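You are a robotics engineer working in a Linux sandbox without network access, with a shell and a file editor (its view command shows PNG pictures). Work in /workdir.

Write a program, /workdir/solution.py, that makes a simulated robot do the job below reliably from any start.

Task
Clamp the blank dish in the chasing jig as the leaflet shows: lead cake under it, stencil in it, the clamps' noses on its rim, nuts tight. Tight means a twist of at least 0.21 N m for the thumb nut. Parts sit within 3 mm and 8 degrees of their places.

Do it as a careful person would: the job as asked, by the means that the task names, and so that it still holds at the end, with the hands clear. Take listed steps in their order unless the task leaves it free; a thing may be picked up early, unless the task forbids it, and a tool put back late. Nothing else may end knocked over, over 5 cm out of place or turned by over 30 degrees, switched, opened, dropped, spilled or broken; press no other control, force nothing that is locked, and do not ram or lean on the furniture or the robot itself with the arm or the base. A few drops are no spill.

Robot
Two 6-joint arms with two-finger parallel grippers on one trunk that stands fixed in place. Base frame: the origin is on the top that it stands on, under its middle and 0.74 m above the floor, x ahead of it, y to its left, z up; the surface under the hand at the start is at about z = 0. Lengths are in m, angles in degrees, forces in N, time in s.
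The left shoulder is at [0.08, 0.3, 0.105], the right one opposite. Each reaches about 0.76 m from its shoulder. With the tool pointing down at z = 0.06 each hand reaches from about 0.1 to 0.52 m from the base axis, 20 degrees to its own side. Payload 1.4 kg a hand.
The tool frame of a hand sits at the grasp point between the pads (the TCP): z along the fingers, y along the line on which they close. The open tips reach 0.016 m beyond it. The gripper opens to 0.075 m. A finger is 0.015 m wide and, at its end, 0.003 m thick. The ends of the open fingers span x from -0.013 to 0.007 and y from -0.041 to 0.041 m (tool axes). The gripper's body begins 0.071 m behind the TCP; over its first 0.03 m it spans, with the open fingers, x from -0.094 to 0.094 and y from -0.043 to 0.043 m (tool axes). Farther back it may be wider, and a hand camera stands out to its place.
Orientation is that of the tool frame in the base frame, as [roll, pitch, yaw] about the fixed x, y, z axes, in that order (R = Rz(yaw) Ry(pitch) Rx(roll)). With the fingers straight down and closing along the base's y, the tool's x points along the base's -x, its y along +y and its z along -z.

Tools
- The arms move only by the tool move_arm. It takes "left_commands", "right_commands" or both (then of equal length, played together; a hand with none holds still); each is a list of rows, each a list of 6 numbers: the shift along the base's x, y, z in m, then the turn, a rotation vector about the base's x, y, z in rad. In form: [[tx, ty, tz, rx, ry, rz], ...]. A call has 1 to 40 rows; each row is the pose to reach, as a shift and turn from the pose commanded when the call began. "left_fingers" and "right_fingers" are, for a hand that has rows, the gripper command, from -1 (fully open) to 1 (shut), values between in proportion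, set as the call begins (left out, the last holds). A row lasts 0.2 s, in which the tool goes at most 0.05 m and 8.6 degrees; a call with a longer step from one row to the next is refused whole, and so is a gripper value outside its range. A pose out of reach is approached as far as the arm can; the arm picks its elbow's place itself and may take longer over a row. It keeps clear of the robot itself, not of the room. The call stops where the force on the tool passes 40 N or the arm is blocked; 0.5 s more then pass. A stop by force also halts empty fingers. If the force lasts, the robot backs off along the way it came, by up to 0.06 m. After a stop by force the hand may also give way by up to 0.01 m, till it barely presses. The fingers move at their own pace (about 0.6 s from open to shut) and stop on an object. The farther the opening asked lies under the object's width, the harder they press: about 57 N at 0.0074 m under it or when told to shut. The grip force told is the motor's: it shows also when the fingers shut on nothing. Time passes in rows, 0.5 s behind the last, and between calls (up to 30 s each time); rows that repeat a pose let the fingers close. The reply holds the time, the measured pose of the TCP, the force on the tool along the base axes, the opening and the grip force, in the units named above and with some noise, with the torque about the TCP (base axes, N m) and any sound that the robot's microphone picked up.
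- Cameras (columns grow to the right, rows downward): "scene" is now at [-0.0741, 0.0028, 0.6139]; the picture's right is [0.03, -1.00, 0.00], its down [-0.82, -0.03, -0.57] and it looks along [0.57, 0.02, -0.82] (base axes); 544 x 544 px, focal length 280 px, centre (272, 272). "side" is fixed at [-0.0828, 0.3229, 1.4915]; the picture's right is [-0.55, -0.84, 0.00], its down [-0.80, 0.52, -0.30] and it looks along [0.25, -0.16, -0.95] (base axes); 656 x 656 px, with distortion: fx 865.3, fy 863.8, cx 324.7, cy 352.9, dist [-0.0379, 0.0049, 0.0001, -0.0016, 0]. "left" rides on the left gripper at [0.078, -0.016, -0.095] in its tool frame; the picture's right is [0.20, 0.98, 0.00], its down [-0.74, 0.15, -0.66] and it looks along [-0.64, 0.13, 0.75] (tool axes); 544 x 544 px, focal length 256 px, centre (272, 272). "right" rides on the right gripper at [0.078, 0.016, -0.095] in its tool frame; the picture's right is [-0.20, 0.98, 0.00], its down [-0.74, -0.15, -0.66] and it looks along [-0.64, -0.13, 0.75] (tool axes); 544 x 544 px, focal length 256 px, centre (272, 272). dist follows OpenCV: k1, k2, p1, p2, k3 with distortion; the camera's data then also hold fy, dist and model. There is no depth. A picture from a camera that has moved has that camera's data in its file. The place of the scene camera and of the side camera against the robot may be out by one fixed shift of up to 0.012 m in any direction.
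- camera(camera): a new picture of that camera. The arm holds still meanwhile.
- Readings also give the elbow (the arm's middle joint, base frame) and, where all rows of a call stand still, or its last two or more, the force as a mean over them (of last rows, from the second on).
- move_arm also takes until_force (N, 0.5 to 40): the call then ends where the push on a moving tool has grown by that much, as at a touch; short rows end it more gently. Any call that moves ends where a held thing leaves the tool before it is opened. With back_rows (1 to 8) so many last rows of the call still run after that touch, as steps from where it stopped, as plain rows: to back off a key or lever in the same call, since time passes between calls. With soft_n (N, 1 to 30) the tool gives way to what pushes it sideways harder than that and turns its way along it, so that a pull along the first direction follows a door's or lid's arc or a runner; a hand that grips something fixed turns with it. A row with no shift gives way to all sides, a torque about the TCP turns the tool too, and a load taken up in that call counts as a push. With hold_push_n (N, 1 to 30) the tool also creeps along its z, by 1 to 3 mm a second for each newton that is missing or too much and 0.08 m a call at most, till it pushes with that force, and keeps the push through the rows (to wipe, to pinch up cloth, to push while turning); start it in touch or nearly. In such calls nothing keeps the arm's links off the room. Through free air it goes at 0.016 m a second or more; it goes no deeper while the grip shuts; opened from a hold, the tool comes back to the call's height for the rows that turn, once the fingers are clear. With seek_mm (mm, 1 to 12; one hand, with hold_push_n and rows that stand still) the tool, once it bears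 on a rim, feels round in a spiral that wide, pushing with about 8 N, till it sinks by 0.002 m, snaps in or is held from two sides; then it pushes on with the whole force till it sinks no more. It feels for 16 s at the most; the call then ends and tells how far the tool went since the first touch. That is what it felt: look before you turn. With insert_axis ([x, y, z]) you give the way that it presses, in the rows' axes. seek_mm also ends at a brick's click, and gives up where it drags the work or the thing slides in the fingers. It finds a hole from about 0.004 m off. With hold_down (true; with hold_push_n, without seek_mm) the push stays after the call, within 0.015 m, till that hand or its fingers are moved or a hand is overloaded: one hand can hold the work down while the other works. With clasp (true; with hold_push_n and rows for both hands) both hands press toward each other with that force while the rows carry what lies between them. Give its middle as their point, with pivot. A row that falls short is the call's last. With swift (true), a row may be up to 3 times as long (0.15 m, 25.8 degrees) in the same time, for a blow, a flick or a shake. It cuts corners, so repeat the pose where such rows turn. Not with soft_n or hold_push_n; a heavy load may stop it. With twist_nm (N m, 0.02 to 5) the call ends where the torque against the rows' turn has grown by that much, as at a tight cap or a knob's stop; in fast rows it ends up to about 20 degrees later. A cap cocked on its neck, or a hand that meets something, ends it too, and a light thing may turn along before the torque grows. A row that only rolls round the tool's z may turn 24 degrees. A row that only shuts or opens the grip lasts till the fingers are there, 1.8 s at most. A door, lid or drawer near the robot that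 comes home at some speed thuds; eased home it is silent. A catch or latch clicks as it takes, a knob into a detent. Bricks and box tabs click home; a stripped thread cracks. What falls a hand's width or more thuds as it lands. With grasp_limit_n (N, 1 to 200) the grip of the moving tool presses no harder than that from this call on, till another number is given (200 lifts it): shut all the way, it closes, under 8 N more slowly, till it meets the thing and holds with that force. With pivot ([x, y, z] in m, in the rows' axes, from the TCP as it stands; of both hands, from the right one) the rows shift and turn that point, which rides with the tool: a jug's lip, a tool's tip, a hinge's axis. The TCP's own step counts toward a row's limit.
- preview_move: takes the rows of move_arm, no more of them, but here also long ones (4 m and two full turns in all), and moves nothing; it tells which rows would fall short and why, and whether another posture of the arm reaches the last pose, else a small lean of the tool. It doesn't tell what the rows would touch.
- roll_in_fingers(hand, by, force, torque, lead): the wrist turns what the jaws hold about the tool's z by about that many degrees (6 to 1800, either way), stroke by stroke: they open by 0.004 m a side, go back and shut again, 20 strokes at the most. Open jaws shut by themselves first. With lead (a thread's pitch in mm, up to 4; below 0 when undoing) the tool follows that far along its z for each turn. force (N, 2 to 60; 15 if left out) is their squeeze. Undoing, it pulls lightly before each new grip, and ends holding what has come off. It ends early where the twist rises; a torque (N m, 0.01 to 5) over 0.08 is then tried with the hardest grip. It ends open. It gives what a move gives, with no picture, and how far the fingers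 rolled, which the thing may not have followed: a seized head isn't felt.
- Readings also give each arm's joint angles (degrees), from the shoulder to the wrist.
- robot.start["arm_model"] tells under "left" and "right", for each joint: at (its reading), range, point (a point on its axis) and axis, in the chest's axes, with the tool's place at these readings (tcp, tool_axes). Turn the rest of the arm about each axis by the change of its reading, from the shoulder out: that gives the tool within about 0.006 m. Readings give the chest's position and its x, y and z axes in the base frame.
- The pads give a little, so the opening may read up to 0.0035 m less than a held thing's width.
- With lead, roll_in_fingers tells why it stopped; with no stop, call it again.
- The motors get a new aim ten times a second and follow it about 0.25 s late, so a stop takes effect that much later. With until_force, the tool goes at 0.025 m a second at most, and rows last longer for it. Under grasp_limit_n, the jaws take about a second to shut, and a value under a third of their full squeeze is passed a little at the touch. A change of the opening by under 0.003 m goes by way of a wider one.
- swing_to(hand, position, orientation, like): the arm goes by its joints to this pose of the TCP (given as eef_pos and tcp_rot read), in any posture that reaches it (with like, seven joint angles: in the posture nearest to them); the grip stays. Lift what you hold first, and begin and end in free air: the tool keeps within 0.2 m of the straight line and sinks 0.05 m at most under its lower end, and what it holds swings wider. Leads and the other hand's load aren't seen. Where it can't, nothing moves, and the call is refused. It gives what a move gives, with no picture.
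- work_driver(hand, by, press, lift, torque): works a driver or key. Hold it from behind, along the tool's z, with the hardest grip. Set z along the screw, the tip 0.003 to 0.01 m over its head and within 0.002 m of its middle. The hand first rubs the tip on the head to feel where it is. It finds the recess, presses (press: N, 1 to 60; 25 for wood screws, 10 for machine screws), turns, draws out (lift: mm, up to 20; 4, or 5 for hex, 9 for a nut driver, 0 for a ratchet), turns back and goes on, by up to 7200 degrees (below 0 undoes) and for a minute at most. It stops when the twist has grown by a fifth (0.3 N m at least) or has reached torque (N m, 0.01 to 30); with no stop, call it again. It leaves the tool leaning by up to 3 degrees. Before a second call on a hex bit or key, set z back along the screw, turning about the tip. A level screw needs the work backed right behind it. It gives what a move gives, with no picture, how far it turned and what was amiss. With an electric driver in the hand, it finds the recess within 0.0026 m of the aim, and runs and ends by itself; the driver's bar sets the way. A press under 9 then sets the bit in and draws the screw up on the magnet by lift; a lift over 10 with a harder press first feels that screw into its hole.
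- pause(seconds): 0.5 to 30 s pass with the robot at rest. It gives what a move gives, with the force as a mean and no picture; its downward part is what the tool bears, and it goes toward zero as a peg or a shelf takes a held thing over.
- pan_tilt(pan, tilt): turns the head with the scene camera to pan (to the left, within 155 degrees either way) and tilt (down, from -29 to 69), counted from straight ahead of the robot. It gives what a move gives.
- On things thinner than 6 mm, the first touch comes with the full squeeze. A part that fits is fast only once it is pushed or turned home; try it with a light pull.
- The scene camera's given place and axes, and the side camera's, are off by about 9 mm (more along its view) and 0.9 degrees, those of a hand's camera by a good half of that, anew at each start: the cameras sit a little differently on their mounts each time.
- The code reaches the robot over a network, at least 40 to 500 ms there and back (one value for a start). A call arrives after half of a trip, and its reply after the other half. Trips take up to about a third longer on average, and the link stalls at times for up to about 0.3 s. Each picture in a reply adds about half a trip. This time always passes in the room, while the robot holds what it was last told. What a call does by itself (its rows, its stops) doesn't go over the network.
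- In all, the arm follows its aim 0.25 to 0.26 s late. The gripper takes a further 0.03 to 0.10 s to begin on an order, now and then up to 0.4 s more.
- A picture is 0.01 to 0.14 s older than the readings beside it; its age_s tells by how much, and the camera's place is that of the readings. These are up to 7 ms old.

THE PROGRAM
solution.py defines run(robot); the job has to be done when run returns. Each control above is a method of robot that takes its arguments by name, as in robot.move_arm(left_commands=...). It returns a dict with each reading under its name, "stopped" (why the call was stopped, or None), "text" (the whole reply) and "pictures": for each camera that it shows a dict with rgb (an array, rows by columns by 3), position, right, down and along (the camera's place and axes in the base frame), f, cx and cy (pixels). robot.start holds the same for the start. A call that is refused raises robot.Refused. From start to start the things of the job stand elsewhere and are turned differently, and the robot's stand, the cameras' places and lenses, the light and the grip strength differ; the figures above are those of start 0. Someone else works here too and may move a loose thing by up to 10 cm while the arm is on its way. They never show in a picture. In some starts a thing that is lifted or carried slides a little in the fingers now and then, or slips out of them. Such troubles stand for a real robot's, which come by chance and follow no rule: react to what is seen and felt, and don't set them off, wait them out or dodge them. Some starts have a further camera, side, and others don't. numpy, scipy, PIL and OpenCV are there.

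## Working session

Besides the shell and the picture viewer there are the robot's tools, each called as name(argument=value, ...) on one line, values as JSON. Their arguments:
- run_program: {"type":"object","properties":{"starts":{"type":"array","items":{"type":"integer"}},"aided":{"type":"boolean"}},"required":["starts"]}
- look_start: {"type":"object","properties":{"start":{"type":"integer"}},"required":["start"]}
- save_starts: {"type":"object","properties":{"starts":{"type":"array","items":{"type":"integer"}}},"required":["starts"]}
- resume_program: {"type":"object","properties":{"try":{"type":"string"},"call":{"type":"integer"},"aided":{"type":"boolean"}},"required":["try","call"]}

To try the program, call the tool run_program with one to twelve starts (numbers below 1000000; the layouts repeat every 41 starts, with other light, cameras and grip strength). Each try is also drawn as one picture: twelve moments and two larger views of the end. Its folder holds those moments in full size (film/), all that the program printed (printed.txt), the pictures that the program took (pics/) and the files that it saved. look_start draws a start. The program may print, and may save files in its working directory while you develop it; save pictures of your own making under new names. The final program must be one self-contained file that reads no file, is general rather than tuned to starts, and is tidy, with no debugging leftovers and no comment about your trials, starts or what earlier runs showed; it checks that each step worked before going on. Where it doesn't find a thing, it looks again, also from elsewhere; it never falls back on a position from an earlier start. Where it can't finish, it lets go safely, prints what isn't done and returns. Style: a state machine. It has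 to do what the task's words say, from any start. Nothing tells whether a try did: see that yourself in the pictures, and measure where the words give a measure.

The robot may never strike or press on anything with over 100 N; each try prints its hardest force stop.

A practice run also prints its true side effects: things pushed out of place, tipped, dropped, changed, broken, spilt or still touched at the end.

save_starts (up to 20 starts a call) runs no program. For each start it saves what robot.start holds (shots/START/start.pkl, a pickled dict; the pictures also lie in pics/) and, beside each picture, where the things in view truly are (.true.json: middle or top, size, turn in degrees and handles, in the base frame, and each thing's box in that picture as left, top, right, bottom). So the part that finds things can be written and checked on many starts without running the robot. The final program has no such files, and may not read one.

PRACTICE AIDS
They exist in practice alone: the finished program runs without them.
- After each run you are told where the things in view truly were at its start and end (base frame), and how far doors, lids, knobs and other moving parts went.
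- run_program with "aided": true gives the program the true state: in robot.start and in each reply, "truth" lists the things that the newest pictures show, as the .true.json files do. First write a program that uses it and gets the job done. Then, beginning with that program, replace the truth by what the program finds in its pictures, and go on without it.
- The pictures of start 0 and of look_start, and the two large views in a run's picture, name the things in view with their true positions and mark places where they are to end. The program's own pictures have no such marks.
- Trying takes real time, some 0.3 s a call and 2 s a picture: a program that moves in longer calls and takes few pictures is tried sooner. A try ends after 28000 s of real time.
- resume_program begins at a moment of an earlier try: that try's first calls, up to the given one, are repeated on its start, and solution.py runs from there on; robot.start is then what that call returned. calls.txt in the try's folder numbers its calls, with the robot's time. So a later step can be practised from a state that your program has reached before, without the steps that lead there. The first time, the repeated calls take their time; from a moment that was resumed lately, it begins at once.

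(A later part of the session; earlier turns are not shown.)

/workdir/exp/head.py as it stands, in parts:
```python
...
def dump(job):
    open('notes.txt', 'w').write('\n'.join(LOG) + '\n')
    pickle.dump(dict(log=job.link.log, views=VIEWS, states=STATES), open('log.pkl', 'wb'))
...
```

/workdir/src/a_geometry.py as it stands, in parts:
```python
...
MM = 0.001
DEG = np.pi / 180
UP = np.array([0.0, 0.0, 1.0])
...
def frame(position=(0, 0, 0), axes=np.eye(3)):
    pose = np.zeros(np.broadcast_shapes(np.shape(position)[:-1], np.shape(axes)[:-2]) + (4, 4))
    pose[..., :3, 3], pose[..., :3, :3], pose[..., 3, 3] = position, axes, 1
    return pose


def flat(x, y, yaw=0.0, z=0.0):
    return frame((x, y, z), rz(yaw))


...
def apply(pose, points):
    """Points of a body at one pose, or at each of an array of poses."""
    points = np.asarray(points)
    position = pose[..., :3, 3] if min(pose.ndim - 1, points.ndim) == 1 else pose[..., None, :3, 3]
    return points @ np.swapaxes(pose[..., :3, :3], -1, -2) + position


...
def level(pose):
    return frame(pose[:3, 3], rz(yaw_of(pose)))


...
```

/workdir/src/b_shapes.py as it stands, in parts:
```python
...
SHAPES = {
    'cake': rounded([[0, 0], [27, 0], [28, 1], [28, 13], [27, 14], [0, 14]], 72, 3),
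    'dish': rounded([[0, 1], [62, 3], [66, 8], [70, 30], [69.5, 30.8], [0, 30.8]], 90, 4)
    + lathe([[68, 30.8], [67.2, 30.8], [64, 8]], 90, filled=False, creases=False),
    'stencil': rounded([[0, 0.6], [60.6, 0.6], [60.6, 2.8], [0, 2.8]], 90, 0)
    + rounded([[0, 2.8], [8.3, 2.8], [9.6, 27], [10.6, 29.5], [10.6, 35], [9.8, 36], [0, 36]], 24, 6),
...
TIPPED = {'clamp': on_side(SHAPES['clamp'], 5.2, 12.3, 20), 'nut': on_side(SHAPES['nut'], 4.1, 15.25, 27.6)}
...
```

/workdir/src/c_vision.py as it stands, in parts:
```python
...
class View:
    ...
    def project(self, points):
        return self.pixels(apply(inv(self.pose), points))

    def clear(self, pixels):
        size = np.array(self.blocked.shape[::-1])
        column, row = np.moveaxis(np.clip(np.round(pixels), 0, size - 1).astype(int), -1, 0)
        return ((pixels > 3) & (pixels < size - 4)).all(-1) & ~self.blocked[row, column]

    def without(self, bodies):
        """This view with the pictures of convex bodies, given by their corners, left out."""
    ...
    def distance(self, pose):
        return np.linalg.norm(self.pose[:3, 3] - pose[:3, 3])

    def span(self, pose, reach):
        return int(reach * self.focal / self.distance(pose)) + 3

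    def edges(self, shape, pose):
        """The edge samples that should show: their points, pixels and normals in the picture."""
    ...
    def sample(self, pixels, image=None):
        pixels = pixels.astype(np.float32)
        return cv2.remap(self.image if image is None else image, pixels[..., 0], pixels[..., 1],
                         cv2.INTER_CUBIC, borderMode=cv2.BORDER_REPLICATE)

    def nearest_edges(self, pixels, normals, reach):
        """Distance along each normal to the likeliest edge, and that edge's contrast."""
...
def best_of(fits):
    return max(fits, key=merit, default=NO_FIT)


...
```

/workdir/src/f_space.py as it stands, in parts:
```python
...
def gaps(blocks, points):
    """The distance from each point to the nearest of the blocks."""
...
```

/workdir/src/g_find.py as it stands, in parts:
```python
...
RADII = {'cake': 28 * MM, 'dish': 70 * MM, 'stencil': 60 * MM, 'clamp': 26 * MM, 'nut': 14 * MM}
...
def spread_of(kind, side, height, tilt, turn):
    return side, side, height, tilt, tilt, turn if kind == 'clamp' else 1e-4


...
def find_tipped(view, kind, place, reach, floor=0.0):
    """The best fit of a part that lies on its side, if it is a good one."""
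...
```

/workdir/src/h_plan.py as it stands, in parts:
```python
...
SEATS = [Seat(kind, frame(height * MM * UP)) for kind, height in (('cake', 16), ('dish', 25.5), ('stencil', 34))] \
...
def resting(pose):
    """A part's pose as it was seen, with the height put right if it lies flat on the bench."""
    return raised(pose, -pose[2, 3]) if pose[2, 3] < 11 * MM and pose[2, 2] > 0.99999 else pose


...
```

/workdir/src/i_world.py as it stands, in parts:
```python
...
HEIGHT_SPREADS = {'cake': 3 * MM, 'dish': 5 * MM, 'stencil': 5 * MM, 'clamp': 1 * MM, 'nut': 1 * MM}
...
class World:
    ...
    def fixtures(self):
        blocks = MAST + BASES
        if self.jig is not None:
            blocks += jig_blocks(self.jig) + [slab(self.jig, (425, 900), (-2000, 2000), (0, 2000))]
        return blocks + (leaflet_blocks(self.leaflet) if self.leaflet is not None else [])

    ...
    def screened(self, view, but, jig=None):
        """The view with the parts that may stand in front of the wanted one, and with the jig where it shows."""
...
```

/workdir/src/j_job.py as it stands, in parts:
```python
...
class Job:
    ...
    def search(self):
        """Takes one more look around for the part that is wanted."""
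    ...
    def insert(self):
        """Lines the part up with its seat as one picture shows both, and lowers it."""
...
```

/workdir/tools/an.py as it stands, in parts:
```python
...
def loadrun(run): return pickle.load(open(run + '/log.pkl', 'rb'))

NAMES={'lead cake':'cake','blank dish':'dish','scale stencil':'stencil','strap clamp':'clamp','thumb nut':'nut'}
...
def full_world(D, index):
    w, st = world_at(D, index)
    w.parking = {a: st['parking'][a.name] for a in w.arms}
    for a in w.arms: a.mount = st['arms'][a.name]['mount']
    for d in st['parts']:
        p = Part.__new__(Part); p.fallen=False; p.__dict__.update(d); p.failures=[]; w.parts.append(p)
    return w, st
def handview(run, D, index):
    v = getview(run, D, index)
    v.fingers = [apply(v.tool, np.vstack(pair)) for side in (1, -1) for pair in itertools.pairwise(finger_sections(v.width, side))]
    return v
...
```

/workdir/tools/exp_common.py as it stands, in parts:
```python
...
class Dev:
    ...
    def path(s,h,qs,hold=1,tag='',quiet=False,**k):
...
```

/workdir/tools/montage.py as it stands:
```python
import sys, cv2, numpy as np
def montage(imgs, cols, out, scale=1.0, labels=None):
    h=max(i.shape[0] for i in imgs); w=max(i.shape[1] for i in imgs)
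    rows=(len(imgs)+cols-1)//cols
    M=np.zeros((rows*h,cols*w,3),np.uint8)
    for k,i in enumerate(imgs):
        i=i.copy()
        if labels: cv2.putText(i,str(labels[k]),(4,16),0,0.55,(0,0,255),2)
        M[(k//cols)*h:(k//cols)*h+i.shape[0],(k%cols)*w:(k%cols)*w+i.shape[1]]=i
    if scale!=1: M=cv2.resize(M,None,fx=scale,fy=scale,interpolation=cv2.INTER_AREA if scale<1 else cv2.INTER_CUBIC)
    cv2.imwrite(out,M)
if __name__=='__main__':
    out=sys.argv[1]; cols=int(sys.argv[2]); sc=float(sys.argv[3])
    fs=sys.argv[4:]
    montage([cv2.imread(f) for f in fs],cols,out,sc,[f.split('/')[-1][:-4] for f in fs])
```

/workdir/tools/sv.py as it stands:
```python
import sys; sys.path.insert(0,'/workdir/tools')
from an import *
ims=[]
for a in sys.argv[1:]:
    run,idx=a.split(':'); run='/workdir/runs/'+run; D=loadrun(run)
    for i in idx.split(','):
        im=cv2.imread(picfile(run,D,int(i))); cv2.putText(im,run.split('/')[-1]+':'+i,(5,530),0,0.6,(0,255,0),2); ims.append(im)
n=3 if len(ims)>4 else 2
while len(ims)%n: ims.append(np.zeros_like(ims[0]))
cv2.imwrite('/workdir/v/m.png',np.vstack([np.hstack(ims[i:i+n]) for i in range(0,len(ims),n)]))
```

```bash
cd /workdir && for s in 2 12; do echo == $s; awk '/DROP/{f=1} f' runs/026_start$s/notes.txt | grep -v "^[0-9]* t[0-9]* \(jig\|hold\|miss\|scene\|choose\|search$\|recover\|carry\|insert\|dipped\|lower\|down\|home\|inspect\)" | cut -c1-330 | head -70; done
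```

```text
== 2
>> DROP clamp 91.0 0.08 [([-75.0, -53.0, 22.0], 0)]
>> carry: dropped
>> The clamp has slipped out.
124 t325 retrieve
126 t327 retrieved False False [ 192.6 -389.7   -1.1] [ 0.   0.  36.6] [(0.17, 'level')]
126 t327 approach
126 t327 plan clamp right [ 209.4 -492.2   17.3] [180.    0.  159.1] 10.1 0.0195 [ 263.1 -458.7    0. ] [   0.    0. -135.]
128 t337 locate [ 215.3 -494.7   -1. ] [  0.    0.  -22.4] off [ 0.9 -0.5 -1. ] yaw -0 tilt 0 False [(0.73, 'level')]
128 t337 grasp
130 t343 locate [ 216.1 -493.3    0.1] [  0.    0.  -22.5] off [1.6 0.8 0.1] yaw -0 tilt 0
133 t349 shut [ 0.4 -0.   0.8 -0.1  0.4 -0.2] 0.0192
136 t357 put_down
144 t369 approach
144 t369 plan clamp right [ 259.8 -459.    18.2] [-180.    10.  -134.5] 3.2 0.0195 False
147 t378 locate [ 264.4 -455.7   -1. ] [   0.     0.  -134.9] off [ 1.7  1.6 -1. ] yaw 0 tilt 0 False [(0.71, 'level')]
147 t378 grasp
149 t385 locate [ 263.7 -456.2   -0.3] [   0.    0. -135.] off [ 1.   1.1 -0.3] yaw 0 tilt 0
152 t392 shut [-0.   0.6  1.1 -0.3  0.  -0.2] 0.0193
171 t431 seated [0.5 0.2 0.2] [ 0.3  0.4 -0.1] 0.77 99 true [89.7 -0.3 62. ] tilt 0
171 t431 approach
171 t431 plan clamp right [ 333.6 -599.    17.3] [180.   0. 131.] 2.3 0.0195 False
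173 t435 locate [ 335.6 -595.    -1.5] [  0.    0.  130.1] off [-0.2  1.7 -1.5] yaw -2 tilt 0 False [(0.66, 'level')]
173 t435 grasp
175 t440 locate [ 337.5 -595.2   -1.2] [  0.    0.  132.3] off [ 1.8  1.5 -1.2] yaw 0 tilt 0
179 t449 shut [-1.6  0.5  0.4  0.4 -0.2 -0.2] 0.0192
>> DROP clamp 124.0 0.08 [([-75.0, -53.0, 22.0], 0), ([-108.0, -90.0, 26.0], 90)]
>> carry: dropped
>> The clamp has slipped out.
188 t467 retrieve
190 t470 retrieved False False [ 337.5 -595.2   -1.2] [  0.    0.  132.3] [(0.17, 'level')]
192 t478 nu(99,-623 q0.93) nu(63,-481 q0.93) nu(436,-696 q0.86)
192 t478 truth [([-75.0, -53.0, 22.0], 0), ([-108.0, -90.0, 26.0], 90)]
194 t481 sift 194 (8, [(0.43, 0.85, 'level', '[ 257.6 -320.2   13.9] [-0.  -0.  74.1]'), (0.37, 0.75, 'leaning', '[ 258.2 -320.    14.1] [-2.8 -3.1 75.2]'), (0.3, 0.6, 'tipped', '[ 256.9 -325.    14.1] [-0.  -0.  73.7]'), (0.25, 0.51, 'tipped', '[ 245.6 -344.4   13.9] [  0.4  -0.  -49.3]')])
194 t481 cl(258,-320 q1.00) nu(99,-623 q0.93) nu(63,-481 q0.93) nu(436,-696 q0.86)
194 t481 truth [([-75.0, -53.0, 22.0], 0), ([-108.0, -90.0, 26.0], 90)]
194 t481 approach
194 t481 plan clamp right [ 258.6 -318.5   40.2] [180.   0.  60.] 24.0 0.0 [ 212.6 -398.1   13.9] [ 0.   0.  74.1]
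196 t515 locate [ 258.8 -322.8   13.8] [ 0.   0.  72.2] off [-0.3 -1.3 -2.2] yaw -2 tilt 0 False [(0.81, 'level'), (0.9, 'level'), (0.59, 'tipped'), (0.72, 'leaning')]
196 t515 drag
200 t535 pressed [-0.4 -0.7  2.9] [-0.8  0.  -2.9] [ 0.1 -0.1 -0.1] [0.4, -0.6, 19.8]
201 t541 pressed [ -9.4  -7.5 -12.1] [-101.2   -4.3   12.1] [ 1.4 -3.6 -0.1] [-1.5, 6.0, 0.2]
202 t543 withdraw
205 t547 approach
205 t547 plan clamp right [ 210.6 -389.6   17.3] [180.    0.   78.3] 2.9 0.0195 False
207 t556 locate [ 209.8 -392.    -1.4] [ 0.   0.  77.1] off [-0.3  1.6 -1.4] yaw -1 tilt 180 False [(0.59, 'level'), (0.59, 'level'), (0.51, 'tipped')]
207 t556 grasp
209 t565 locate [ 211.3 -392.5   -1.5] [ 0.   0.  79.3] off [ 1.2  1.1 -1.5] yaw 1 tilt 180
213 t574 shut [-0.7 -0.   0.5 -0.  -0.2  0.4] 0.0196
236 t611 seated [-0.7 -0.3  0.2] [ 0.1  0.3 -1.3] 0.64 99 true [-44.8  75.8  62. ] tilt 180
238 t614 sift 238 (8, [(0.23, 0.5, 'tipped', '[ 481.8 -225.1    0. ] [ -0.   0. -86.]'), (0.22, 0.44, 'level', '[ 467.6 -294.3   14.1] [   0.     0.  -166.1]'), (0.21, 0.49, 'tipped', '[ 481.7 -224.8    0.1] [ -0.    0.  -86.1]'), (0.2, 0.43, 'level', '[ 476.2 -224.8    0.1] [  0.    0.  -85.6]')])
238 t614 nu(99,-623 q0.93) nu(63,-481 q0.93) nu(436,-696 q0.86)
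238 t614 truth [([-93.0, -83.0, 19.0], 30)]
240 t636 cl(148,-65 q0.65) nu(99,-623 q0.93) nu(63,-481 q0.93) nu(436,-696 q0.86)
240 t636 truth [([-93.0, -83.0, 19.0], 30)]
240 t636 approach
240 t636 plan clamp right [149.3 -66.6  17.3] [180.    0.  -61.6] 2.3 0.0195 False
242 t645 not located
244 t652 sift 244 (7, [])
244 t652 nu(99,-623 q0.93) nu(63,-481 q0.93) nu(436,-696 q0.86)
244 t652 truth [([-93.0, -83.0, 19.0], 30)]
246 t678 sift 246 (6, [(0.23, 0.52, 'leaning', '[ 279.2 -364.1   29.7] [  3.6  26.1 -28.3]')])
246 t678 nu(99,-623 q0.93) nu(63,-481 q0.93) nu(436,-696 q0.86)
246 t678 truth [([-93.0, -83.0, 19.0], 30)]
248 t703 sift 248 (8, [(0.27, 0.54, 'level', '[ 408.  -197.5   13.9] [ -0.1   0.  -39.2]')])
248 t703 nu(99,-623 q0.93) nu(63,-481 q0.93) nu(436,-696 q0.86)
248 t703 truth [([-93.0, -83.0, 19.0], 30)]
250 t734 sift 250 (6, [(0.12, 0.44, 'level', '[ 334.3 -104.8   -0. ] [-0.  -0.  88.7]')])
250 t734 nu(99,-623 q0.93) nu(63,-481 q0.93) nu(436,-696 q0.86)
250 t734 truth [([-93.0, -83.0, 19.0], 30)]
>> No clamp was found that can be picked up.
== 12
>> DROP clamp 130.0 0.06 [([-128.0, -72.0, 10.0], 90)]
>> carry: dropped
>> The clamp has slipped out.
159 t382 retrieve
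161 t385 retrieved True True [195.  189.9   0.2] [  0.    0.  -89.8] [(0.77, 'level')]
161 t385 approach
161 t385 plan clamp left [448.7 133.2  18.2] [-180.   10.   88.] 2.6 0.0195 False
163 t395 locate [448.2 129.7  -1.1] [ 0.   0.  89.5] off [ 0.2  0.2 -1.1] yaw 1 tilt 0 False [(0.93, 'level')]
163 t395 grasp
165 t404 locate [447.1 127.7  -0.1] [ 0.   0.  89.2] off [-0.9 -1.8 -0.1] yaw 1 tilt 0
170 t414 shut [-0.4  0.   0.7 -0.1  0.2 -0.1] 0.0192
189 t445 seated [0.5 0.7 0.1] [-0.1  0.4  0.6] 0.88 100 true [88.  -0.3 62. ] tilt 0
189 t445 approach
189 t445 plan clamp left [291.6  27.   18.2] [180.   10.  134.3] 2.8 0.0195 False
191 t450 locate [293.5  26.1  -0.2] [  0.   0. 134.] off [-1.2  0.8 -0.2] yaw 1 tilt 0 False [(0.77, 'level'), (0.55, 'tipped')]
191 t450 grasp
193 t455 locate [293.9  26.7  -0.1] [  0.    0.  133.5] off [-0.8  1.4 -0.1] yaw 1 tilt 0
195 t460 shut [ 0.2  0.2  0.9  0.   0.2 -0.3] 0.0194
>> DROP clamp 65.0 0.08 [([88.0, -0.0, 62.0], 0), ([9.0, -93.0, 22.0], 180)]
>> carry: dropped
>> The clamp has slipped out.
204 t478 retrieve
206 t481 retrieved False False [293.9  26.7  -0.1] [  0.    0.  133.5] [(0.4, 'level')]
206 t481 approach
206 t481 plan clamp left [205.9 257.3  18.2] [-180.   -10.    88.7] 6.0 0.0195 False
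208 t488 locate [207.8 261.   -0.8] [ 0.   0.  89.5] off [ 0.8  3.5 -4.8] yaw -180 tilt 90 True [(0.54, 'level'), (0.72, 'tipped')]
208 t488 plan clamp left [188.8 263.2  21.3] [180.    0.   89.5] 22.5 0.0 [223.8 260.8   0. ] [ 0.   0.  89.5]
210 t496 locate [206.5 257.7  -0.3] [  0.    0.  -90.3] off [-0.5  1.1 -4.3] yaw 1 tilt 90 True [(0.42, 'level'), (0.68, 'tipped')]
210 t496 plan clamp left [226.  255.4  22.5] [-180.   -30.   104.7] 10.9 0.0 [190.5 257.8   0. ] [  0.    0.  -90.3]
212 t505 locate [207.  255.8  -0.4] [  0.    0.  -90.5] off [ 0.  -0.8 -4.4] yaw 1 tilt 90 True [(0.54, 'level'), (0.74, 'tipped')]
212 t505 topple
215 t517 topple [-0.6  0.3 -0. ] [-0.99  0.12  0.  ]
216 t521 withdraw
219 t526 approach
219 t526 plan clamp left [360.  203.8  27.4] [-180.   15. -165.] 31.2 0.0 [408.8 126.9   0. ] [   0.     0.  -168.8]
221 t542 locate [369.6 205.   -0.1] [   0.     0.  -156.9] off [ 26.  -30.9 -16.1] yaw 6 tilt 180 True [(0.41, 'level'), (0.56, 'tipped')]
221 t542 plan clamp left [375.2 186.7  21.3] [-180.     0.  -156.9] 22.2 0.0 [363.3 219.7   0. ] [   0.     0.  -156.9]
223 t548 not located
223 t548 approach
223 t548 plan clamp left [196.2 158.1  17.3] [180.    0.   89.8] 3.5 0.0195 False
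225 t557 locate [195.3 114.2  -0. ] [  0.   0. -89.] off [   8.3 -140.4   -0. ] yaw -9 tilt 0 True [(0.4, 'level'), (0.51, 'tipped')]
225 t557 plan clamp left [176.2 115.9  21.3] [180.   0.  91.] 1.4 0.0 [211.3 114.5   0. ] [  0.   0. -89.]
227 t566 not located
227 t566 approach
227 t566 plan clamp left [177.  201.9  21.3] [180.    0.   74.4] 2.7 0.0 [211.5 199.6   0. ] [  0.    0.  -90.6]
229 t574 locate [184.3 199.6   0. ] [ 0.   0.  89.6] off [ -2.8 -55.9   0. ] yaw 170 tilt 0 True [(0.57, 'level')]
229 t574 topple
232 t588 topple [ 0.1 -0.3  0.2] [ 1.   -0.01  0.  ]
233 t592 withdraw
236 t596 approach
236 t596 plan clamp left [185.9 259.6  18.2] [180.   10.  102.2] 11.5 0.0195 False
238 t606 locate [187.4 255.   -1.4] [  0.    0.  -78.7] off [ 0.3  0.5 -1.4] yaw 1 tilt 0 False [(0.65, 'level'), (0.5, 'tipped')]
238 t606 grasp
240 t614 locate [186.8 255.9  -0.5] [  0.    0.  101.1] off [-0.1  0.5 -0.5] yaw -179 tilt 0
>> grasp: the left arm does not reach [0.19 0.25 0.03]
242 t620 approach
242 t620 plan clamp left [169.  186.8  21.3] [180.    0.   60.8] 3.4 0.0 [203.  185.5   0. ] [ 0.   0.  90.8]
244 t623 locate [199.7 145.8  -0. ] [  0.    0.  -89.7] off [  12.7 -108.7   -0. ] yaw -10 tilt 0 True [(0.46, 'level'), (0.69, 'tipped')]
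244 t623 plan clamp left [180.7 147.7  21.3] [180.    0.   90.3] 1.9 0.0 [215.7 145.9   0. ] [  0.    0.  -89.7]
246 t631 locate [197.  100.9  -0. ] [  0.    0.  -89.1] off [  10.  -153.6   -0. ] yaw -9 tilt 0 True [(0.33, 'level'), (0.5, 'tipped')]
246 t631 plan clamp left [178.  102.6  21.3] [180.    0.   90.9] 1.4 0.0 [213.  101.2   0. ] [  0.    0.  -89.1]
248 t639 not located
248 t639 approach
248 t639 plan clamp left [186.1 259.2  18.2] [180.   10.  101.1] 10.4 0.0195 False
250 t648 locate [187.  254.7  -1.5] [  0.    0.  -78.6] off [-0.1  0.1 -1.5] yaw 1 tilt 0 False [(0.65, 'level')]
250 t648 grasp
>> grasp: the left arm stopped: out of reach
254 t662 approach
254 t662 plan clamp left [186.4 258.   18.2] [-180.    10.   101.4] 12.6 0.0195 False
257 t665 locate [187.1 254.1  -1.2] [  0.    0.  -79.2] off [-0.  -0.5 -1.2] yaw 1 tilt 0 False [(0.65, 'level'), (0.5, 'tipped')]
```

```bash
cd /workdir && python3 tools/sv.py 026_start2:175,209,236 026_start12:161,225,244
```

```text
(no output)
```

View /workdir/v/m.png

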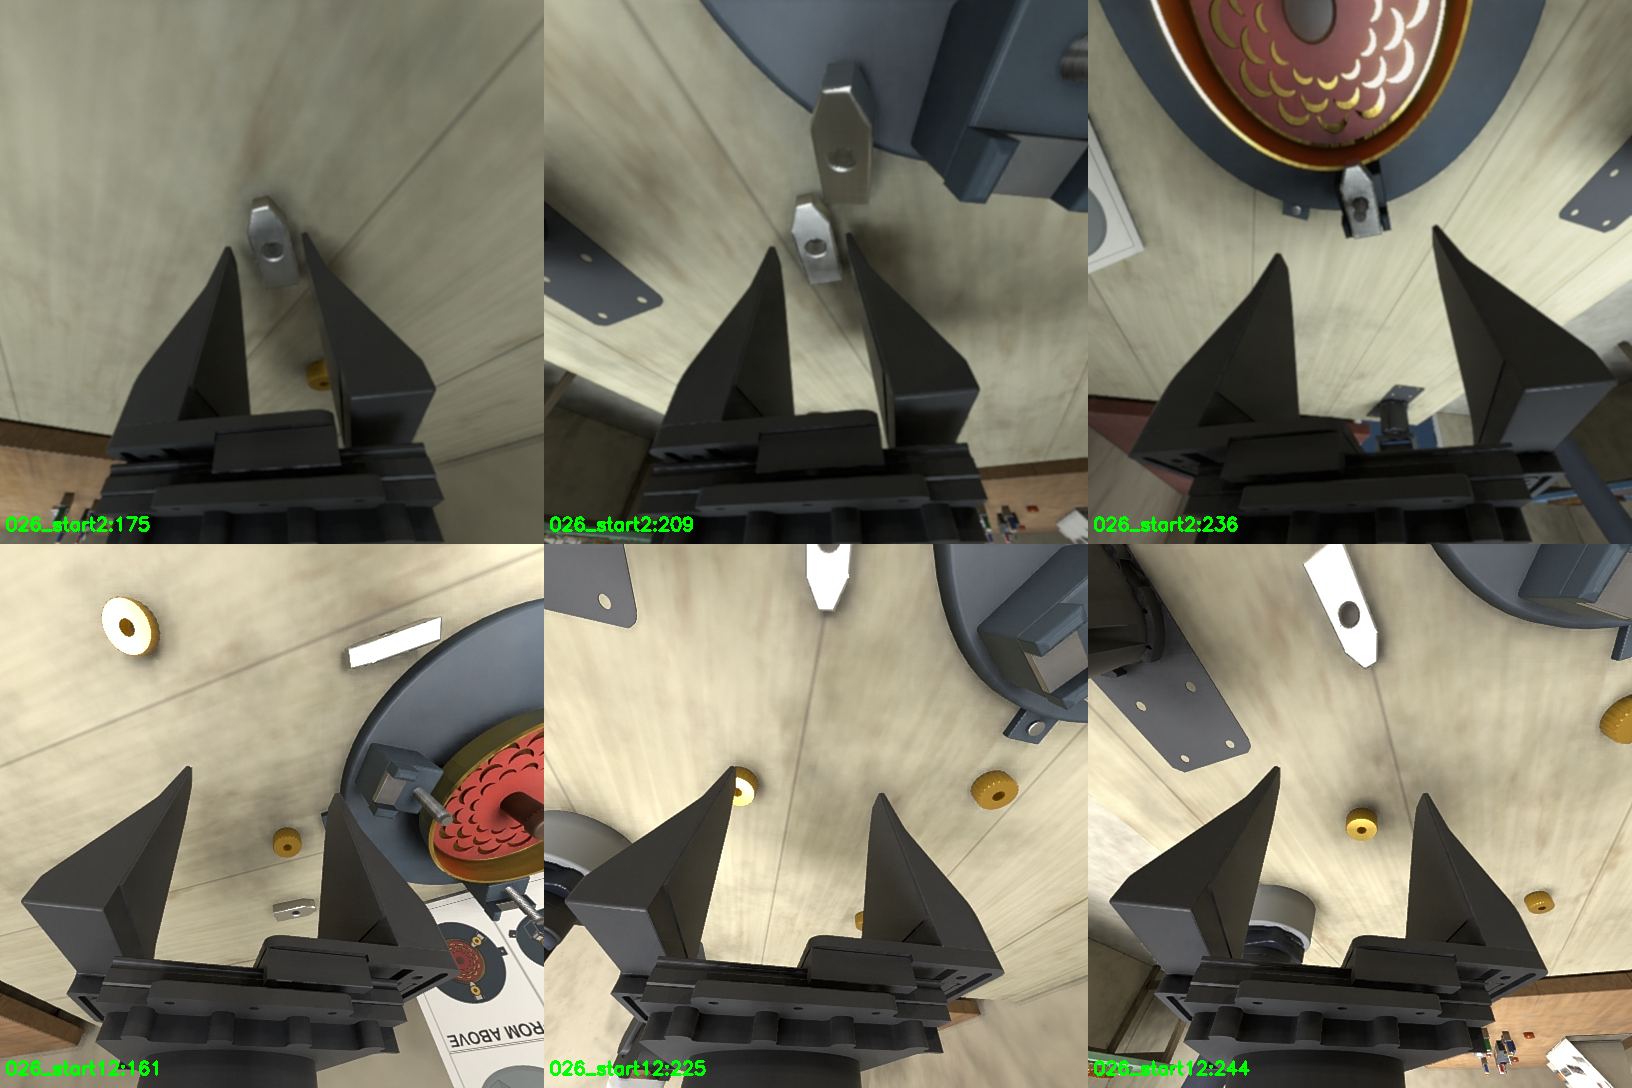

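```bash
cd /workdir && F='^[0-9]* t[0-9]* \(jig\|hold\|miss\|scene\|choose\|search$\|recover\|carry\|insert\|dipped\|lower\|down\|home\|inspect\|approach\|grasp\|truth\|retrieve$\|nu(\|cl(\|withdraw\|shut\)'; awk '$1>=257 && $1<400 || (/^>>/ && f){f=1; print}' runs/026_start12/notes.txt | grep -v "$F" | cut -c1-250 | tail -22; for s in 22 24; do echo == $s; awk '/DROP/{f=1} f' runs/026_start$s/notes.txt | grep -v "$F" | cut -c1-215 | grep -v "plan " | head -75; done
```

```text
257 t665 locate [187.1 254.1  -1.2] [  0.    0.  -79.2] off [-0.  -0.5 -1.2] yaw 1 tilt 0 False [(0.65, 'level'), (0.5, 'tipped')]
259 t674 locate [187.1 254.2  -1.5] [  0.    0.  -78.6] off [-0.  -0.4 -1.5] yaw 1 tilt 0
279 t707 seated [-0.2 -0.2 -0.4] [-0.1  0.3 -0.1] 0.91 68 true [-44.8  78.1  62. ] tilt 0
281 t709 sift 281 (6, [(0.37, 0.74, 'tipped', '[184.9 388.2   0. ] [ 0.1  0.  90.3]'), (0.34, 0.67, 'level', '[448.2 351.9  14.1] [ -0.   -0.  -83.4]'), (0.32, 0.63, 'tipped', '[184.4  56.4  -0. ] [ 0.8  0.  89.4]'), (0.3, 0.6, 'leaning', '[449.2 359
281 t709 plan clamp left [202.5 389.7  21.3] [180.    0.  135.3] 3.6 0.0 [168.9 388.1   0. ] [ 0.   0.  90.3]
283 t736 not located
285 t744 sift 285 (6, [])
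287 t777 sift 287 (7, [(0.22, 0.44, 'level', '[367.1 231.7  14.1] [   0.1    0.  -159.9]')])
289 t807 plan clamp left [356.9 185.9  26.3] [180.   0.  90.] 23.8 0.0 [401.9 106.    0. ] [ 0.  0. 91.]
291 t817 not located
293 t825 sift 293 (5, [])
295 t856 sift 295 (8, [(0.22, 0.43, 'level', '[468.5 331.8  14. ] [ -0.    0.  -83.6]')])
>> No clamp was found that can be picked up.
295 t856 finish
>> Not done: a clamp is not in its place; a nut is not in its place; a nut is not in its place; a nut is not in its place.
== 22
>> DROP clamp 125.0 0.08 [([-142.0, -119.0, 6.0], 0)]
>> carry: dropped
>> The clamp has slipped out.
195 t514 retrieved False False [181.5 154.   -0.8] [  0.    0.  172.6] [(0.35, 'level')]
199 t541 locate [474.4  22.6  -0.6] [  0.    0.  -23.1] off [ 3.   0.8 -0.6] yaw -1 tilt 0 False [(0.65, 'level'), (0.57, 'tipped')]
201 t547 locate [473.   23.1  -0.5] [  0.    0.  -24.3] off [ 1.6  1.3 -0.5] yaw -2 tilt 0
219 t585 put_down
230 t619 locate [368.4  33.3  -0.1] [  0.    0.  136.7] off [ 2.8  0.  -0.1] yaw 1 tilt 0 False [(0.61, 'level')]
232 t624 locate [368.3  34.1   0.5] [  0.    0.  135.7] off [2.6 0.8 0.5] yaw -0 tilt 0
258 t674 seated [-0.6 -0.1  0.4] [-0.3  0.6  0.3] 0.82 99 true [88.4  1.8 62. ] tilt 0
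260 t678 locate [308.8  52.9  -1.1] [ 0.   0.  69.7] off [ 0.6 -0.5 -1.1] yaw -0 tilt 0 False [(0.96, 'level')]
262 t688 locate [310.9  53.7   0.8] [ 0.   0.  69.2] off [2.7 0.2 0.8] yaw -1 tilt 0
>> DROP clamp 81.0 0.08 [([0.0, -89.0, 26.0], 90), ([88.0, 2.0, 62.0], 0)]
>> carry: dropped
>> The clamp has slipped out.
277 t717 retrieved False False [310.9  53.7   0.8] [ 0.   0.  69.2] [(0.16, 'level')]
281 t738 sift 281 (7, [(0.31, 0.62, 'tipped', '[341.5 236.6  13.8] [  0.1  -0.  138.9]'), (0.28, 0.56, 'tipped', '[330.4 240.1  36. ] [  0.1   0.  139.7]'), (0.22, 0.44, 'level', '[208.5 319.7  13.8] [  0.   -0.  -9
283 t767 locate [338.  239.4  13.9] [  0.   0. 141.] off [ 2.3 -0.9 -6.1] yaw 1 tilt 90 True [(0.31, 'level'), (0.65, 'tipped')]
283 t767 topple
287 t784 topple [-1.  -0.4  0.6] [0.63 0.78 0.  ]
293 t811 sift 293 (5, [(0.28, 0.57, 'tipped', '[344.8 246.7  13.1] [ -0.4  -0.1 155.2]'), (0.22, 0.44, 'level', '[350.6 248.1  13.9] [  0.1   0.1 -24.6]')])
295 t837 sift 295 (6, [])
297 t870 sift 297 (8, [])
>> LOST clamp
303 t921 locate [196.1 212.2  -1.5] [ 0.   0.  44.2] off [ 1.8  0.8 -1.5] yaw 0 tilt 0 False [(0.54, 'level')]
305 t930 locate [197.7 212.   -0.4] [ 0.   0.  43.5] off [ 3.3  0.7 -0.4] yaw -1 tilt 0
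>> DROP clamp 94.0 0.06 [([-97.0, -5.0, 22.0], 0)]
>> carry: dropped
>> The clamp has slipped out.
324 t964 retrieved False False [197.7 212.   -0.4] [ 0.   0.  43.5] [(0.33, 'level')]
>> LOST clamp
336 t1021 locate [ 240.3 -105.2   -0.2] [ 0.  0. -0.] off [ 2.3 -1.2 -0.7] yaw 0 tilt 0 False [(0.97, 'level')]
338 t1027 locate [ 240.8 -104.4   -0.1] [0. 0. 0.] off [ 2.8 -0.4 -0.6] yaw 0 tilt 0
>> DROP nut 50.0 0.08 [([12.0, -48.0, 52.0], 44)]
>> carry: dropped
>> The nut has slipped out.
356 t1063 retrieved False False [ 240.8 -104.4   -0.1] [0. 0. 0.] [(0.09, 'level')]
358 t1071 locate [294.3 154.   -0.7] [0. 0. 0.] off [ 2.3  1.  -1.2] yaw -0 tilt 0 False [(0.89, 'level')]
360 t1078 locate [294.  154.   -0.3] [0. 0. 0.] off [ 2.   1.  -0.8] yaw -0 tilt 0
380 t1112 seated [ 0.1  0.1 -0.3] [0.2 0.1 0. ] 0.95 76 true [86.4  1.8 83. ] tilt 0
382 t1116 locate [454.9 177.1  -0.4] [ 0.  0. -0.] off [ 1.9 -1.9 -0.9] yaw 0 tilt 0 False [(0.86, 'level')]
384 t1124 locate [454.8 179.    0.4] [0. 0. 0.] off [ 1.8 -0.  -0.1] yaw 0 tilt 0
>> DROP nut 65.0 0.08 [([43.0, -15.0, 50.0], 90), ([86.0, 2.0, 83.0], 0), ([8.0, -48.0, 52.0], 47)]
>> carry: dropped
>> The nut has slipped out.
398 t1150 retrieved False False [454.8 179.    0.4] [0. 0. 0.] [(0.21, 'level')]
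402 t1162 sift 402 (7, [(0.29, 0.58, 'leaning', '[347.6 281.5  41.9] [ -0.8 -11.   89.9]'), (0.28, 0.55, 'leaning', '[348.6 281.8  40.5] [ -1.3 -11.4  89.8]'), (0.22, 0.43, 'level', '[354.5 282.1  33. ] [ 0.  0. 45.
404 t1184 sift 404 (5, [(0.25, 0.5, 'level', '[383.7 316.6  36. ] [-0. -0. 45.]'), (0.24, 0.47, 'level', '[350.6 282.6  33.1] [  0.  -0. -90.]'), (0.23, 0.47, 'level', '[349.  281.5  36.1] [  -0.   -0. -180.]'), (0.
406 t1200 sift 406 (2, [])
408 t1213 sift 408 (7, [(0.28, 0.78, 'tipped', '[291.  370.6  14. ] [ 0.1 -0.  63.7]'), (0.22, 0.45, 'leaning', '[346.9 280.6  43.9] [ -0.8   8.3 -90. ]')])
>> LOST nut
410 t1235 sift 410 (6, [(0.34, 0.67, 'tipped', '[354. 280.  33.] [  0.1   0.  136.9]'), (0.29, 0.59, 'leaning', '[357.6 281.2  37.3] [   0.1   22.7 -135. ]'), (0.29, 0.57, 'leaning', '[359.6 280.6  34.8] [  1.5 -17.
412 t1259 locate [347.  274.5  45.6] [-16.8  43.5  86.5] off [ 1.1 -1.4 -1.2] yaw 0 tilt 47 False [(0.5, 'level'), (0.76, 'leaning')]
414 t1268 locate [347.3 277.6  42.3] [ 0.   0.  86.5] off [ 3.3 -3.4 -2.2] yaw 0 tilt 47 False [(0.61, 'level'), (0.44, 'leaning'), (0.45, 'level')]
416 t1276 locate [348.3 276.   45.8] [-11.6 -40.4 -43. ] off [ 1.9 -0.6 -0.6] yaw -0 tilt 47 False [(0.44, 'level'), (0.52, 'level'), (0.5, 'leaning'), (0.5, 'level'), (0.57, 'leaning')]
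418 t1285 locate [377.3 313.1  35.9] [0. 0. 0.] off [-1.7  0.1 -6.6] yaw 0 tilt 90 False [(0.43, 'level'), (0.47, 'level')]
420 t1295 locate [379.6 312.   37.1] [ 0.  0. 65.] off [ 0.6 -1.  -5.4] yaw 0 tilt 90 True [(0.46, 'level'), (0.76, 'tipped'), (0.51, 'leaning')]
>> approach: no grip of the nut holds up to a close look
424 t1310 locate [382.  312.6  35.7] [ 0.   0.  64.3] off [ 3.  -0.4 -6.8] yaw 0 tilt 90 True [(0.35, 'level'), (0.52, 'level'), (0.83, 'tipped')]
424 t1310 topple
427 t1321 topple [-0.5 -0.6  0.4] [ 0.9  -0.43  0.  ]
433 t1337 sift 433 (5, [(0.37, 0.77, 'tipped', '[293.  297.9  13.9] [  0.  -0. 121.]'), (0.31, 0.62, 'tipped', '[341.1 277.   35.8] [ -0.4  -0.  107.8]'), (0.14, 0.92, 'tipped', '[397.6 323.2  14. ] [ 0.  -0.  56.5]
>> No nut was found that can be picked up.
441 t1370 finish
>> Not done: a nut is not in its place; a nut is not tight.
== 24
>> DROP clamp 61.0 0.08 [([-46.0, 20.0, 54.0], 27)]
>> carry: dropped
>> The clamp has slipped out.
156 t385 retrieved True True [182.5  -0.7  -0.1] [ 0.   0.  89.7] [(0.51, 'level'), (0.59, 'tipped')]
158 t392 locate [ 324.1 -207.3   -0.6] [  0.    0.  109.7] off [-4.7 -1.7 -0.6] yaw -1 tilt 0 False [(0.83, 'level'), (0.54, 'tipped')]
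160 t400 locate [ 323.6 -207.5   -1.4] [  0.    0.  109.8] off [-5.2 -1.9 -1.4] yaw -1 tilt 0
180 t441 seated [0.7 0.3 0.2] [-0.1  0.1 -0.8] 0.88 97 true [87.5  0.2 62. ] tilt 0
182 t449 locate [209.2 -73.1  -1.8] [   0.     0.  -150.6] off [-2.4  0.1 -1.8] yaw 0 tilt 0 False [(0.65, 'level'), (0.51, 'tipped')]
184 t454 locate [209. -74.  -2.] [   0.     0.  -150.5] off [-2.6 -0.8 -2. ] yaw 1 tilt 0
>> DROP clamp 57.0 0.08 [([-46.0, 19.0, 54.0], 26), ([-31.0, -35.0, 53.0], 25)]
>> carry: dropped
>> The clamp has slipped out.
202 t489 retrieved False False [209. -74.  -2.] [   0.     0.  -150.5] [(0.29, 'level')]
206 t513 not located
208 t526 locate [196.9  30.8   0.1] [  0.    0.  -89.9] off [-93.1 -17.7 -47.9] yaw 161 tilt 26 True [(0.38, 'level'), (0.54, 'tipped')]
210 t534 not located
216 t562 sift 216 (8, [(0.39, 0.77, 'leaning', '[289.1  50.5  48. ] [ 13.  -20.3 108.8]'), (0.32, 0.95, 'tipped', '[474.3   0.5  14. ] [ -0.  -0. -11.]'), (0.31, 0.96, 'tipped', '[492.4  -7.7   0.1] [ -0.   -0.  -11
219 t608 locate [292.   48.1  47.6] [ 0.   0.  89.7] off [ 2.  -1.4 -0.4] yaw -19 tilt 26 False [(0.44, 'level')]
222 t634 locate [277.3  30.8  47.4] [  0.    0.  -98.7] off [-12.6 -17.7  -0.6] yaw 152 tilt 26 False [(0.47, 'level')]
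224 t650 locate [304.2  -4.4  47. ] [ 0.  0. 64.] off [-0.   0.2 -0. ] yaw -168 tilt 25 False [(0.61, 'level')]
226 t666 locate [306.3  -2.   48.1] [ 0.   0.  56.5] off [2.  2.6 1.1] yaw -176 tilt 25 False [(0.61, 'level')]
229 t680 locate [281.6  16.4  48.1] [  0.    0.  -76.4] off [-22.5  21.9   1.1] yaw 52 tilt 25 False [(0.55, 'level'), (0.51, 'level')]
>> approach: no grip of the clamp holds up to a close look
233 t697 locate [491.   23.7   0.1] [0.  0.  4.5] off [ 67.6  -6.3 -55.9] yaw -175 tilt 0 False [(0.59, 'level'), (0.53, 'tipped')]
235 t704 locate [496.1  28.6  -0.4] [0.  0.  7.9] off [ 72.7  -1.5 -56.4] yaw -172 tilt 0 False [(0.56, 'level'), (0.5, 'tipped')]
>> grasp: the clamp is not where it was
241 t720 locate [303.2  -5.2  47.6] [ 0.   0.  69.1] off [-1.  -0.6  0.6] yaw -163 tilt 25 False [(0.57, 'level')]
243 t736 locate [273.3 -60.3  47.7] [   0.     0.  -113.1] off [-30.5 -54.9   0.7] yaw 15 tilt 25 False [(0.6, 'level')]
245 t751 locate [272.7 -66.2  47.6] [  0.    0.  -26.7] off [-31.7 -61.    0.6] yaw 101 tilt 25 False [(0.44, 'level')]
250 t781 not located
252 t796 locate [551.8  18.9  -0.2] [  0.    0.  103.9] off [128.9 -11.6 -56.2] yaw -76 tilt 0 False [(0.44, 'level')]
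254 t813 sift 254 (8, [])
257 t855 sift 257 (5, [(0.16, 0.8, 'leaning', '[288.8 115.1  18.6] [ -1.7 -10.  -61.9]')])
259 t887 sift 259 (8, [(0.4, 0.8, 'leaning', '[309.3 -10.2  38.3] [   1.4  -18.3 -122.1]'), (0.4, 0.8, 'leaning', '[308.9 -10.   38.8] [   1.3  -18.6 -122.4]'), (0.38, 0.76, 'level', '[314.   -8.7  32.9] [   0.    -
261 t921 locate [302.6  -9.7  38.3] [   0.     0.  -126.5] off [-1.2 -4.3 -8.7] yaw 1 tilt 25 False [(0.58, 'level')]
263 t933 locate [309.3  -8.4  37.9] [   0.     0.  -108.6] off [ 5.4 -3.  -9.1] yaw 19 tilt 25 False [(0.57, 'level'), (0.77, 'tipped')]
265 t948 locate [308.9  -4.4  37.7] [ 0.   0.  61.2] off [ 4.6  0.2 -9.3] yaw -171 tilt 25 False [(0.55, 'level')]
268 t966 locate [304.9  -1.9  38.2] [   0.    0. -132.] off [ 1.2  3.5 -8.8] yaw -4 tilt 25 False [(0.55, 'level')]
271 t981 locate [299.9  -9.   38.4] [   0.     0.  -129.1] off [-3.8 -3.7 -8.6] yaw -1 tilt 25 False [(0.69, 'level')]
>> approach: no grip of the clamp holds up to a close look
275 t1003 locate [309.6  -9.2  38.2] [   0.     0.  -107.8] off [ 5.8 -3.8 -8.8] yaw 20 tilt 25 False [(0.57, 'level'), (0.59, 'tipped'), (0.65, 'leaning')]
277 t1016 locate [274.2 -59.   37.8] [ 0.   0.  66.8] off [-30.  -54.4  -9.2] yaw -165 tilt 25 False [(0.6, 'level')]
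>> LOST clamp
>> No clamp was found that can be picked up.
294 t1182 finish
>> Not done: a clamp is not in its place; a nut is not in its place; a nut is not in its place; a nut is not in its place.
```

```bash
cd /workdir && cat > tools/gh1.py <<'P'
import sys; sys.path.insert(0,'tools')
from an import *
import time
out=[]; rng=np.random.default_rng(1)
def stats(view,shape,pose):
    pts,px,nr=view.edges(shape,pose)
    if len(pts)<10: return None
    d,c=view.nearest_edges(px,nr,2)
    scale=view.focal/view.distance(pose)*MM
    steps={k:np.linalg.norm(view.sample((px+k*nr)[None])[0]-view.sample((px-k*nr)[None])[0],axis=1) for k in (2,3,4)}
    return dict(d=d,c=c,steps=steps,scale=scale,nr=nr)
def around(view,kind,pose,turns,distance,reach):
    rise=HEIGHT_SPREADS[kind]; spread=spread_of(kind,reach,rise,0.7*DEG,15*DEG)
    poses=[resting(level(pose))@flat(0,0,t*DEG) for t in turns]
    return view.search(SHAPES[kind],poses,view.span(pose,distance),spread,keep=8)
for run in sys.argv[2:]:
    D=loadrun(run); n=0
    for v in D['views']:
        if v['name']=='scene': continue
        w,st=full_world(D,v['index'])
        st=[s for s in D['states'] if s['n']<v['index']][-1]
        if st['state'] not in('approach','grasp','retrieve','withdraw') or st['step'] is None or v['width']<0.033: continue
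        kind=SEATS[st['step']].kind
        if kind not in('clamp','nut','cake'): continue
        view=handview(run,D,v['index']); T=[t for t in (view.truth or []) if t['name'] in NAMES]
        w.parts=[p for p in w.parts if p.seat is not None]; view=w.screened(view,None)
        aim=apply(view.tool,(0,0,0.03))*[1,1,0]
        mine=[t for t in T if NAMES[t['name']]==kind and t['centre'][2]<0.016 and np.linalg.norm(np.array(t['centre'][:2])-aim[:2])<0.07]
        jobs=[(t,flat(*(np.array(t['centre'][:2])+rng.normal(size=2)*0.003))) for t in mine[:1]]
        if st['state']!='grasp':
          for _ in range(30):
            p=aim+np.r_[rng.uniform(-0.09,0.09,2),0]
            if all(np.linalg.norm(np.array(t['centre'][:2])-p[:2])>RADII[NAMES[t['name']]]+0.065 for t in T) and gaps(w.fixtures(),p+0.005*UP)>0.05 and view.without([]).clear(view.project(p)) and view.distance(frame(p))<0.25:
                jobs.append((None,frame(p))); break
        for t,pose in jobs:
            reach=8*MM if st['state']=='grasp' else 35*MM
            fit=around(view,kind,pose,range(0,360,10) if kind=='clamp' else [0],reach,reach); both=None
            if kind=='clamp' and fit.count:
                both=[around(view,kind,fit.pose,range(e-8,e+9,4),14*MM,reach) for e in (0,180)]; fit=best_of([fit]+both)
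            rec=dict(run=run,index=v['index'],state=st['state'],kind=kind,t=t,fit=fit,both=both,s=stats(view,SHAPES[kind],fit.pose),bs=both and [stats(view,SHAPES[kind],f.pose) for f in both])
            if kind in TIPPED and st['state']!='grasp':
                tp=find_tipped(view,kind,pose[:2,3],reach); rec.update(tp=tp,ts=stats(view,TIPPED[kind],tp.pose) if tp.count else None)
            out.append(rec)
    for r in out:
        for k in('fit','tp'):
            if k in r: r[k]=tuple(r[k])
        if r['both']: r['both']=[tuple(f) for f in r['both']]
    pickle.dump(out,open(sys.argv[1],'wb'))
P
export OMP_NUM_THREADS=1 OPENBLAS_NUM_THREADS=1; (timeout 560 python3 tools/gh1.py v/gh_a.pkl runs/026_start* runs/024_start* runs/022_start* > v/a.txt 2>&1 &  timeout 560 python3 tools/gh1.py v/gh_b.pkl runs/025_start* > v/b.txt 2>&1; wait); cat v/a.txt v/b.txt
```

```text
(no output)
```

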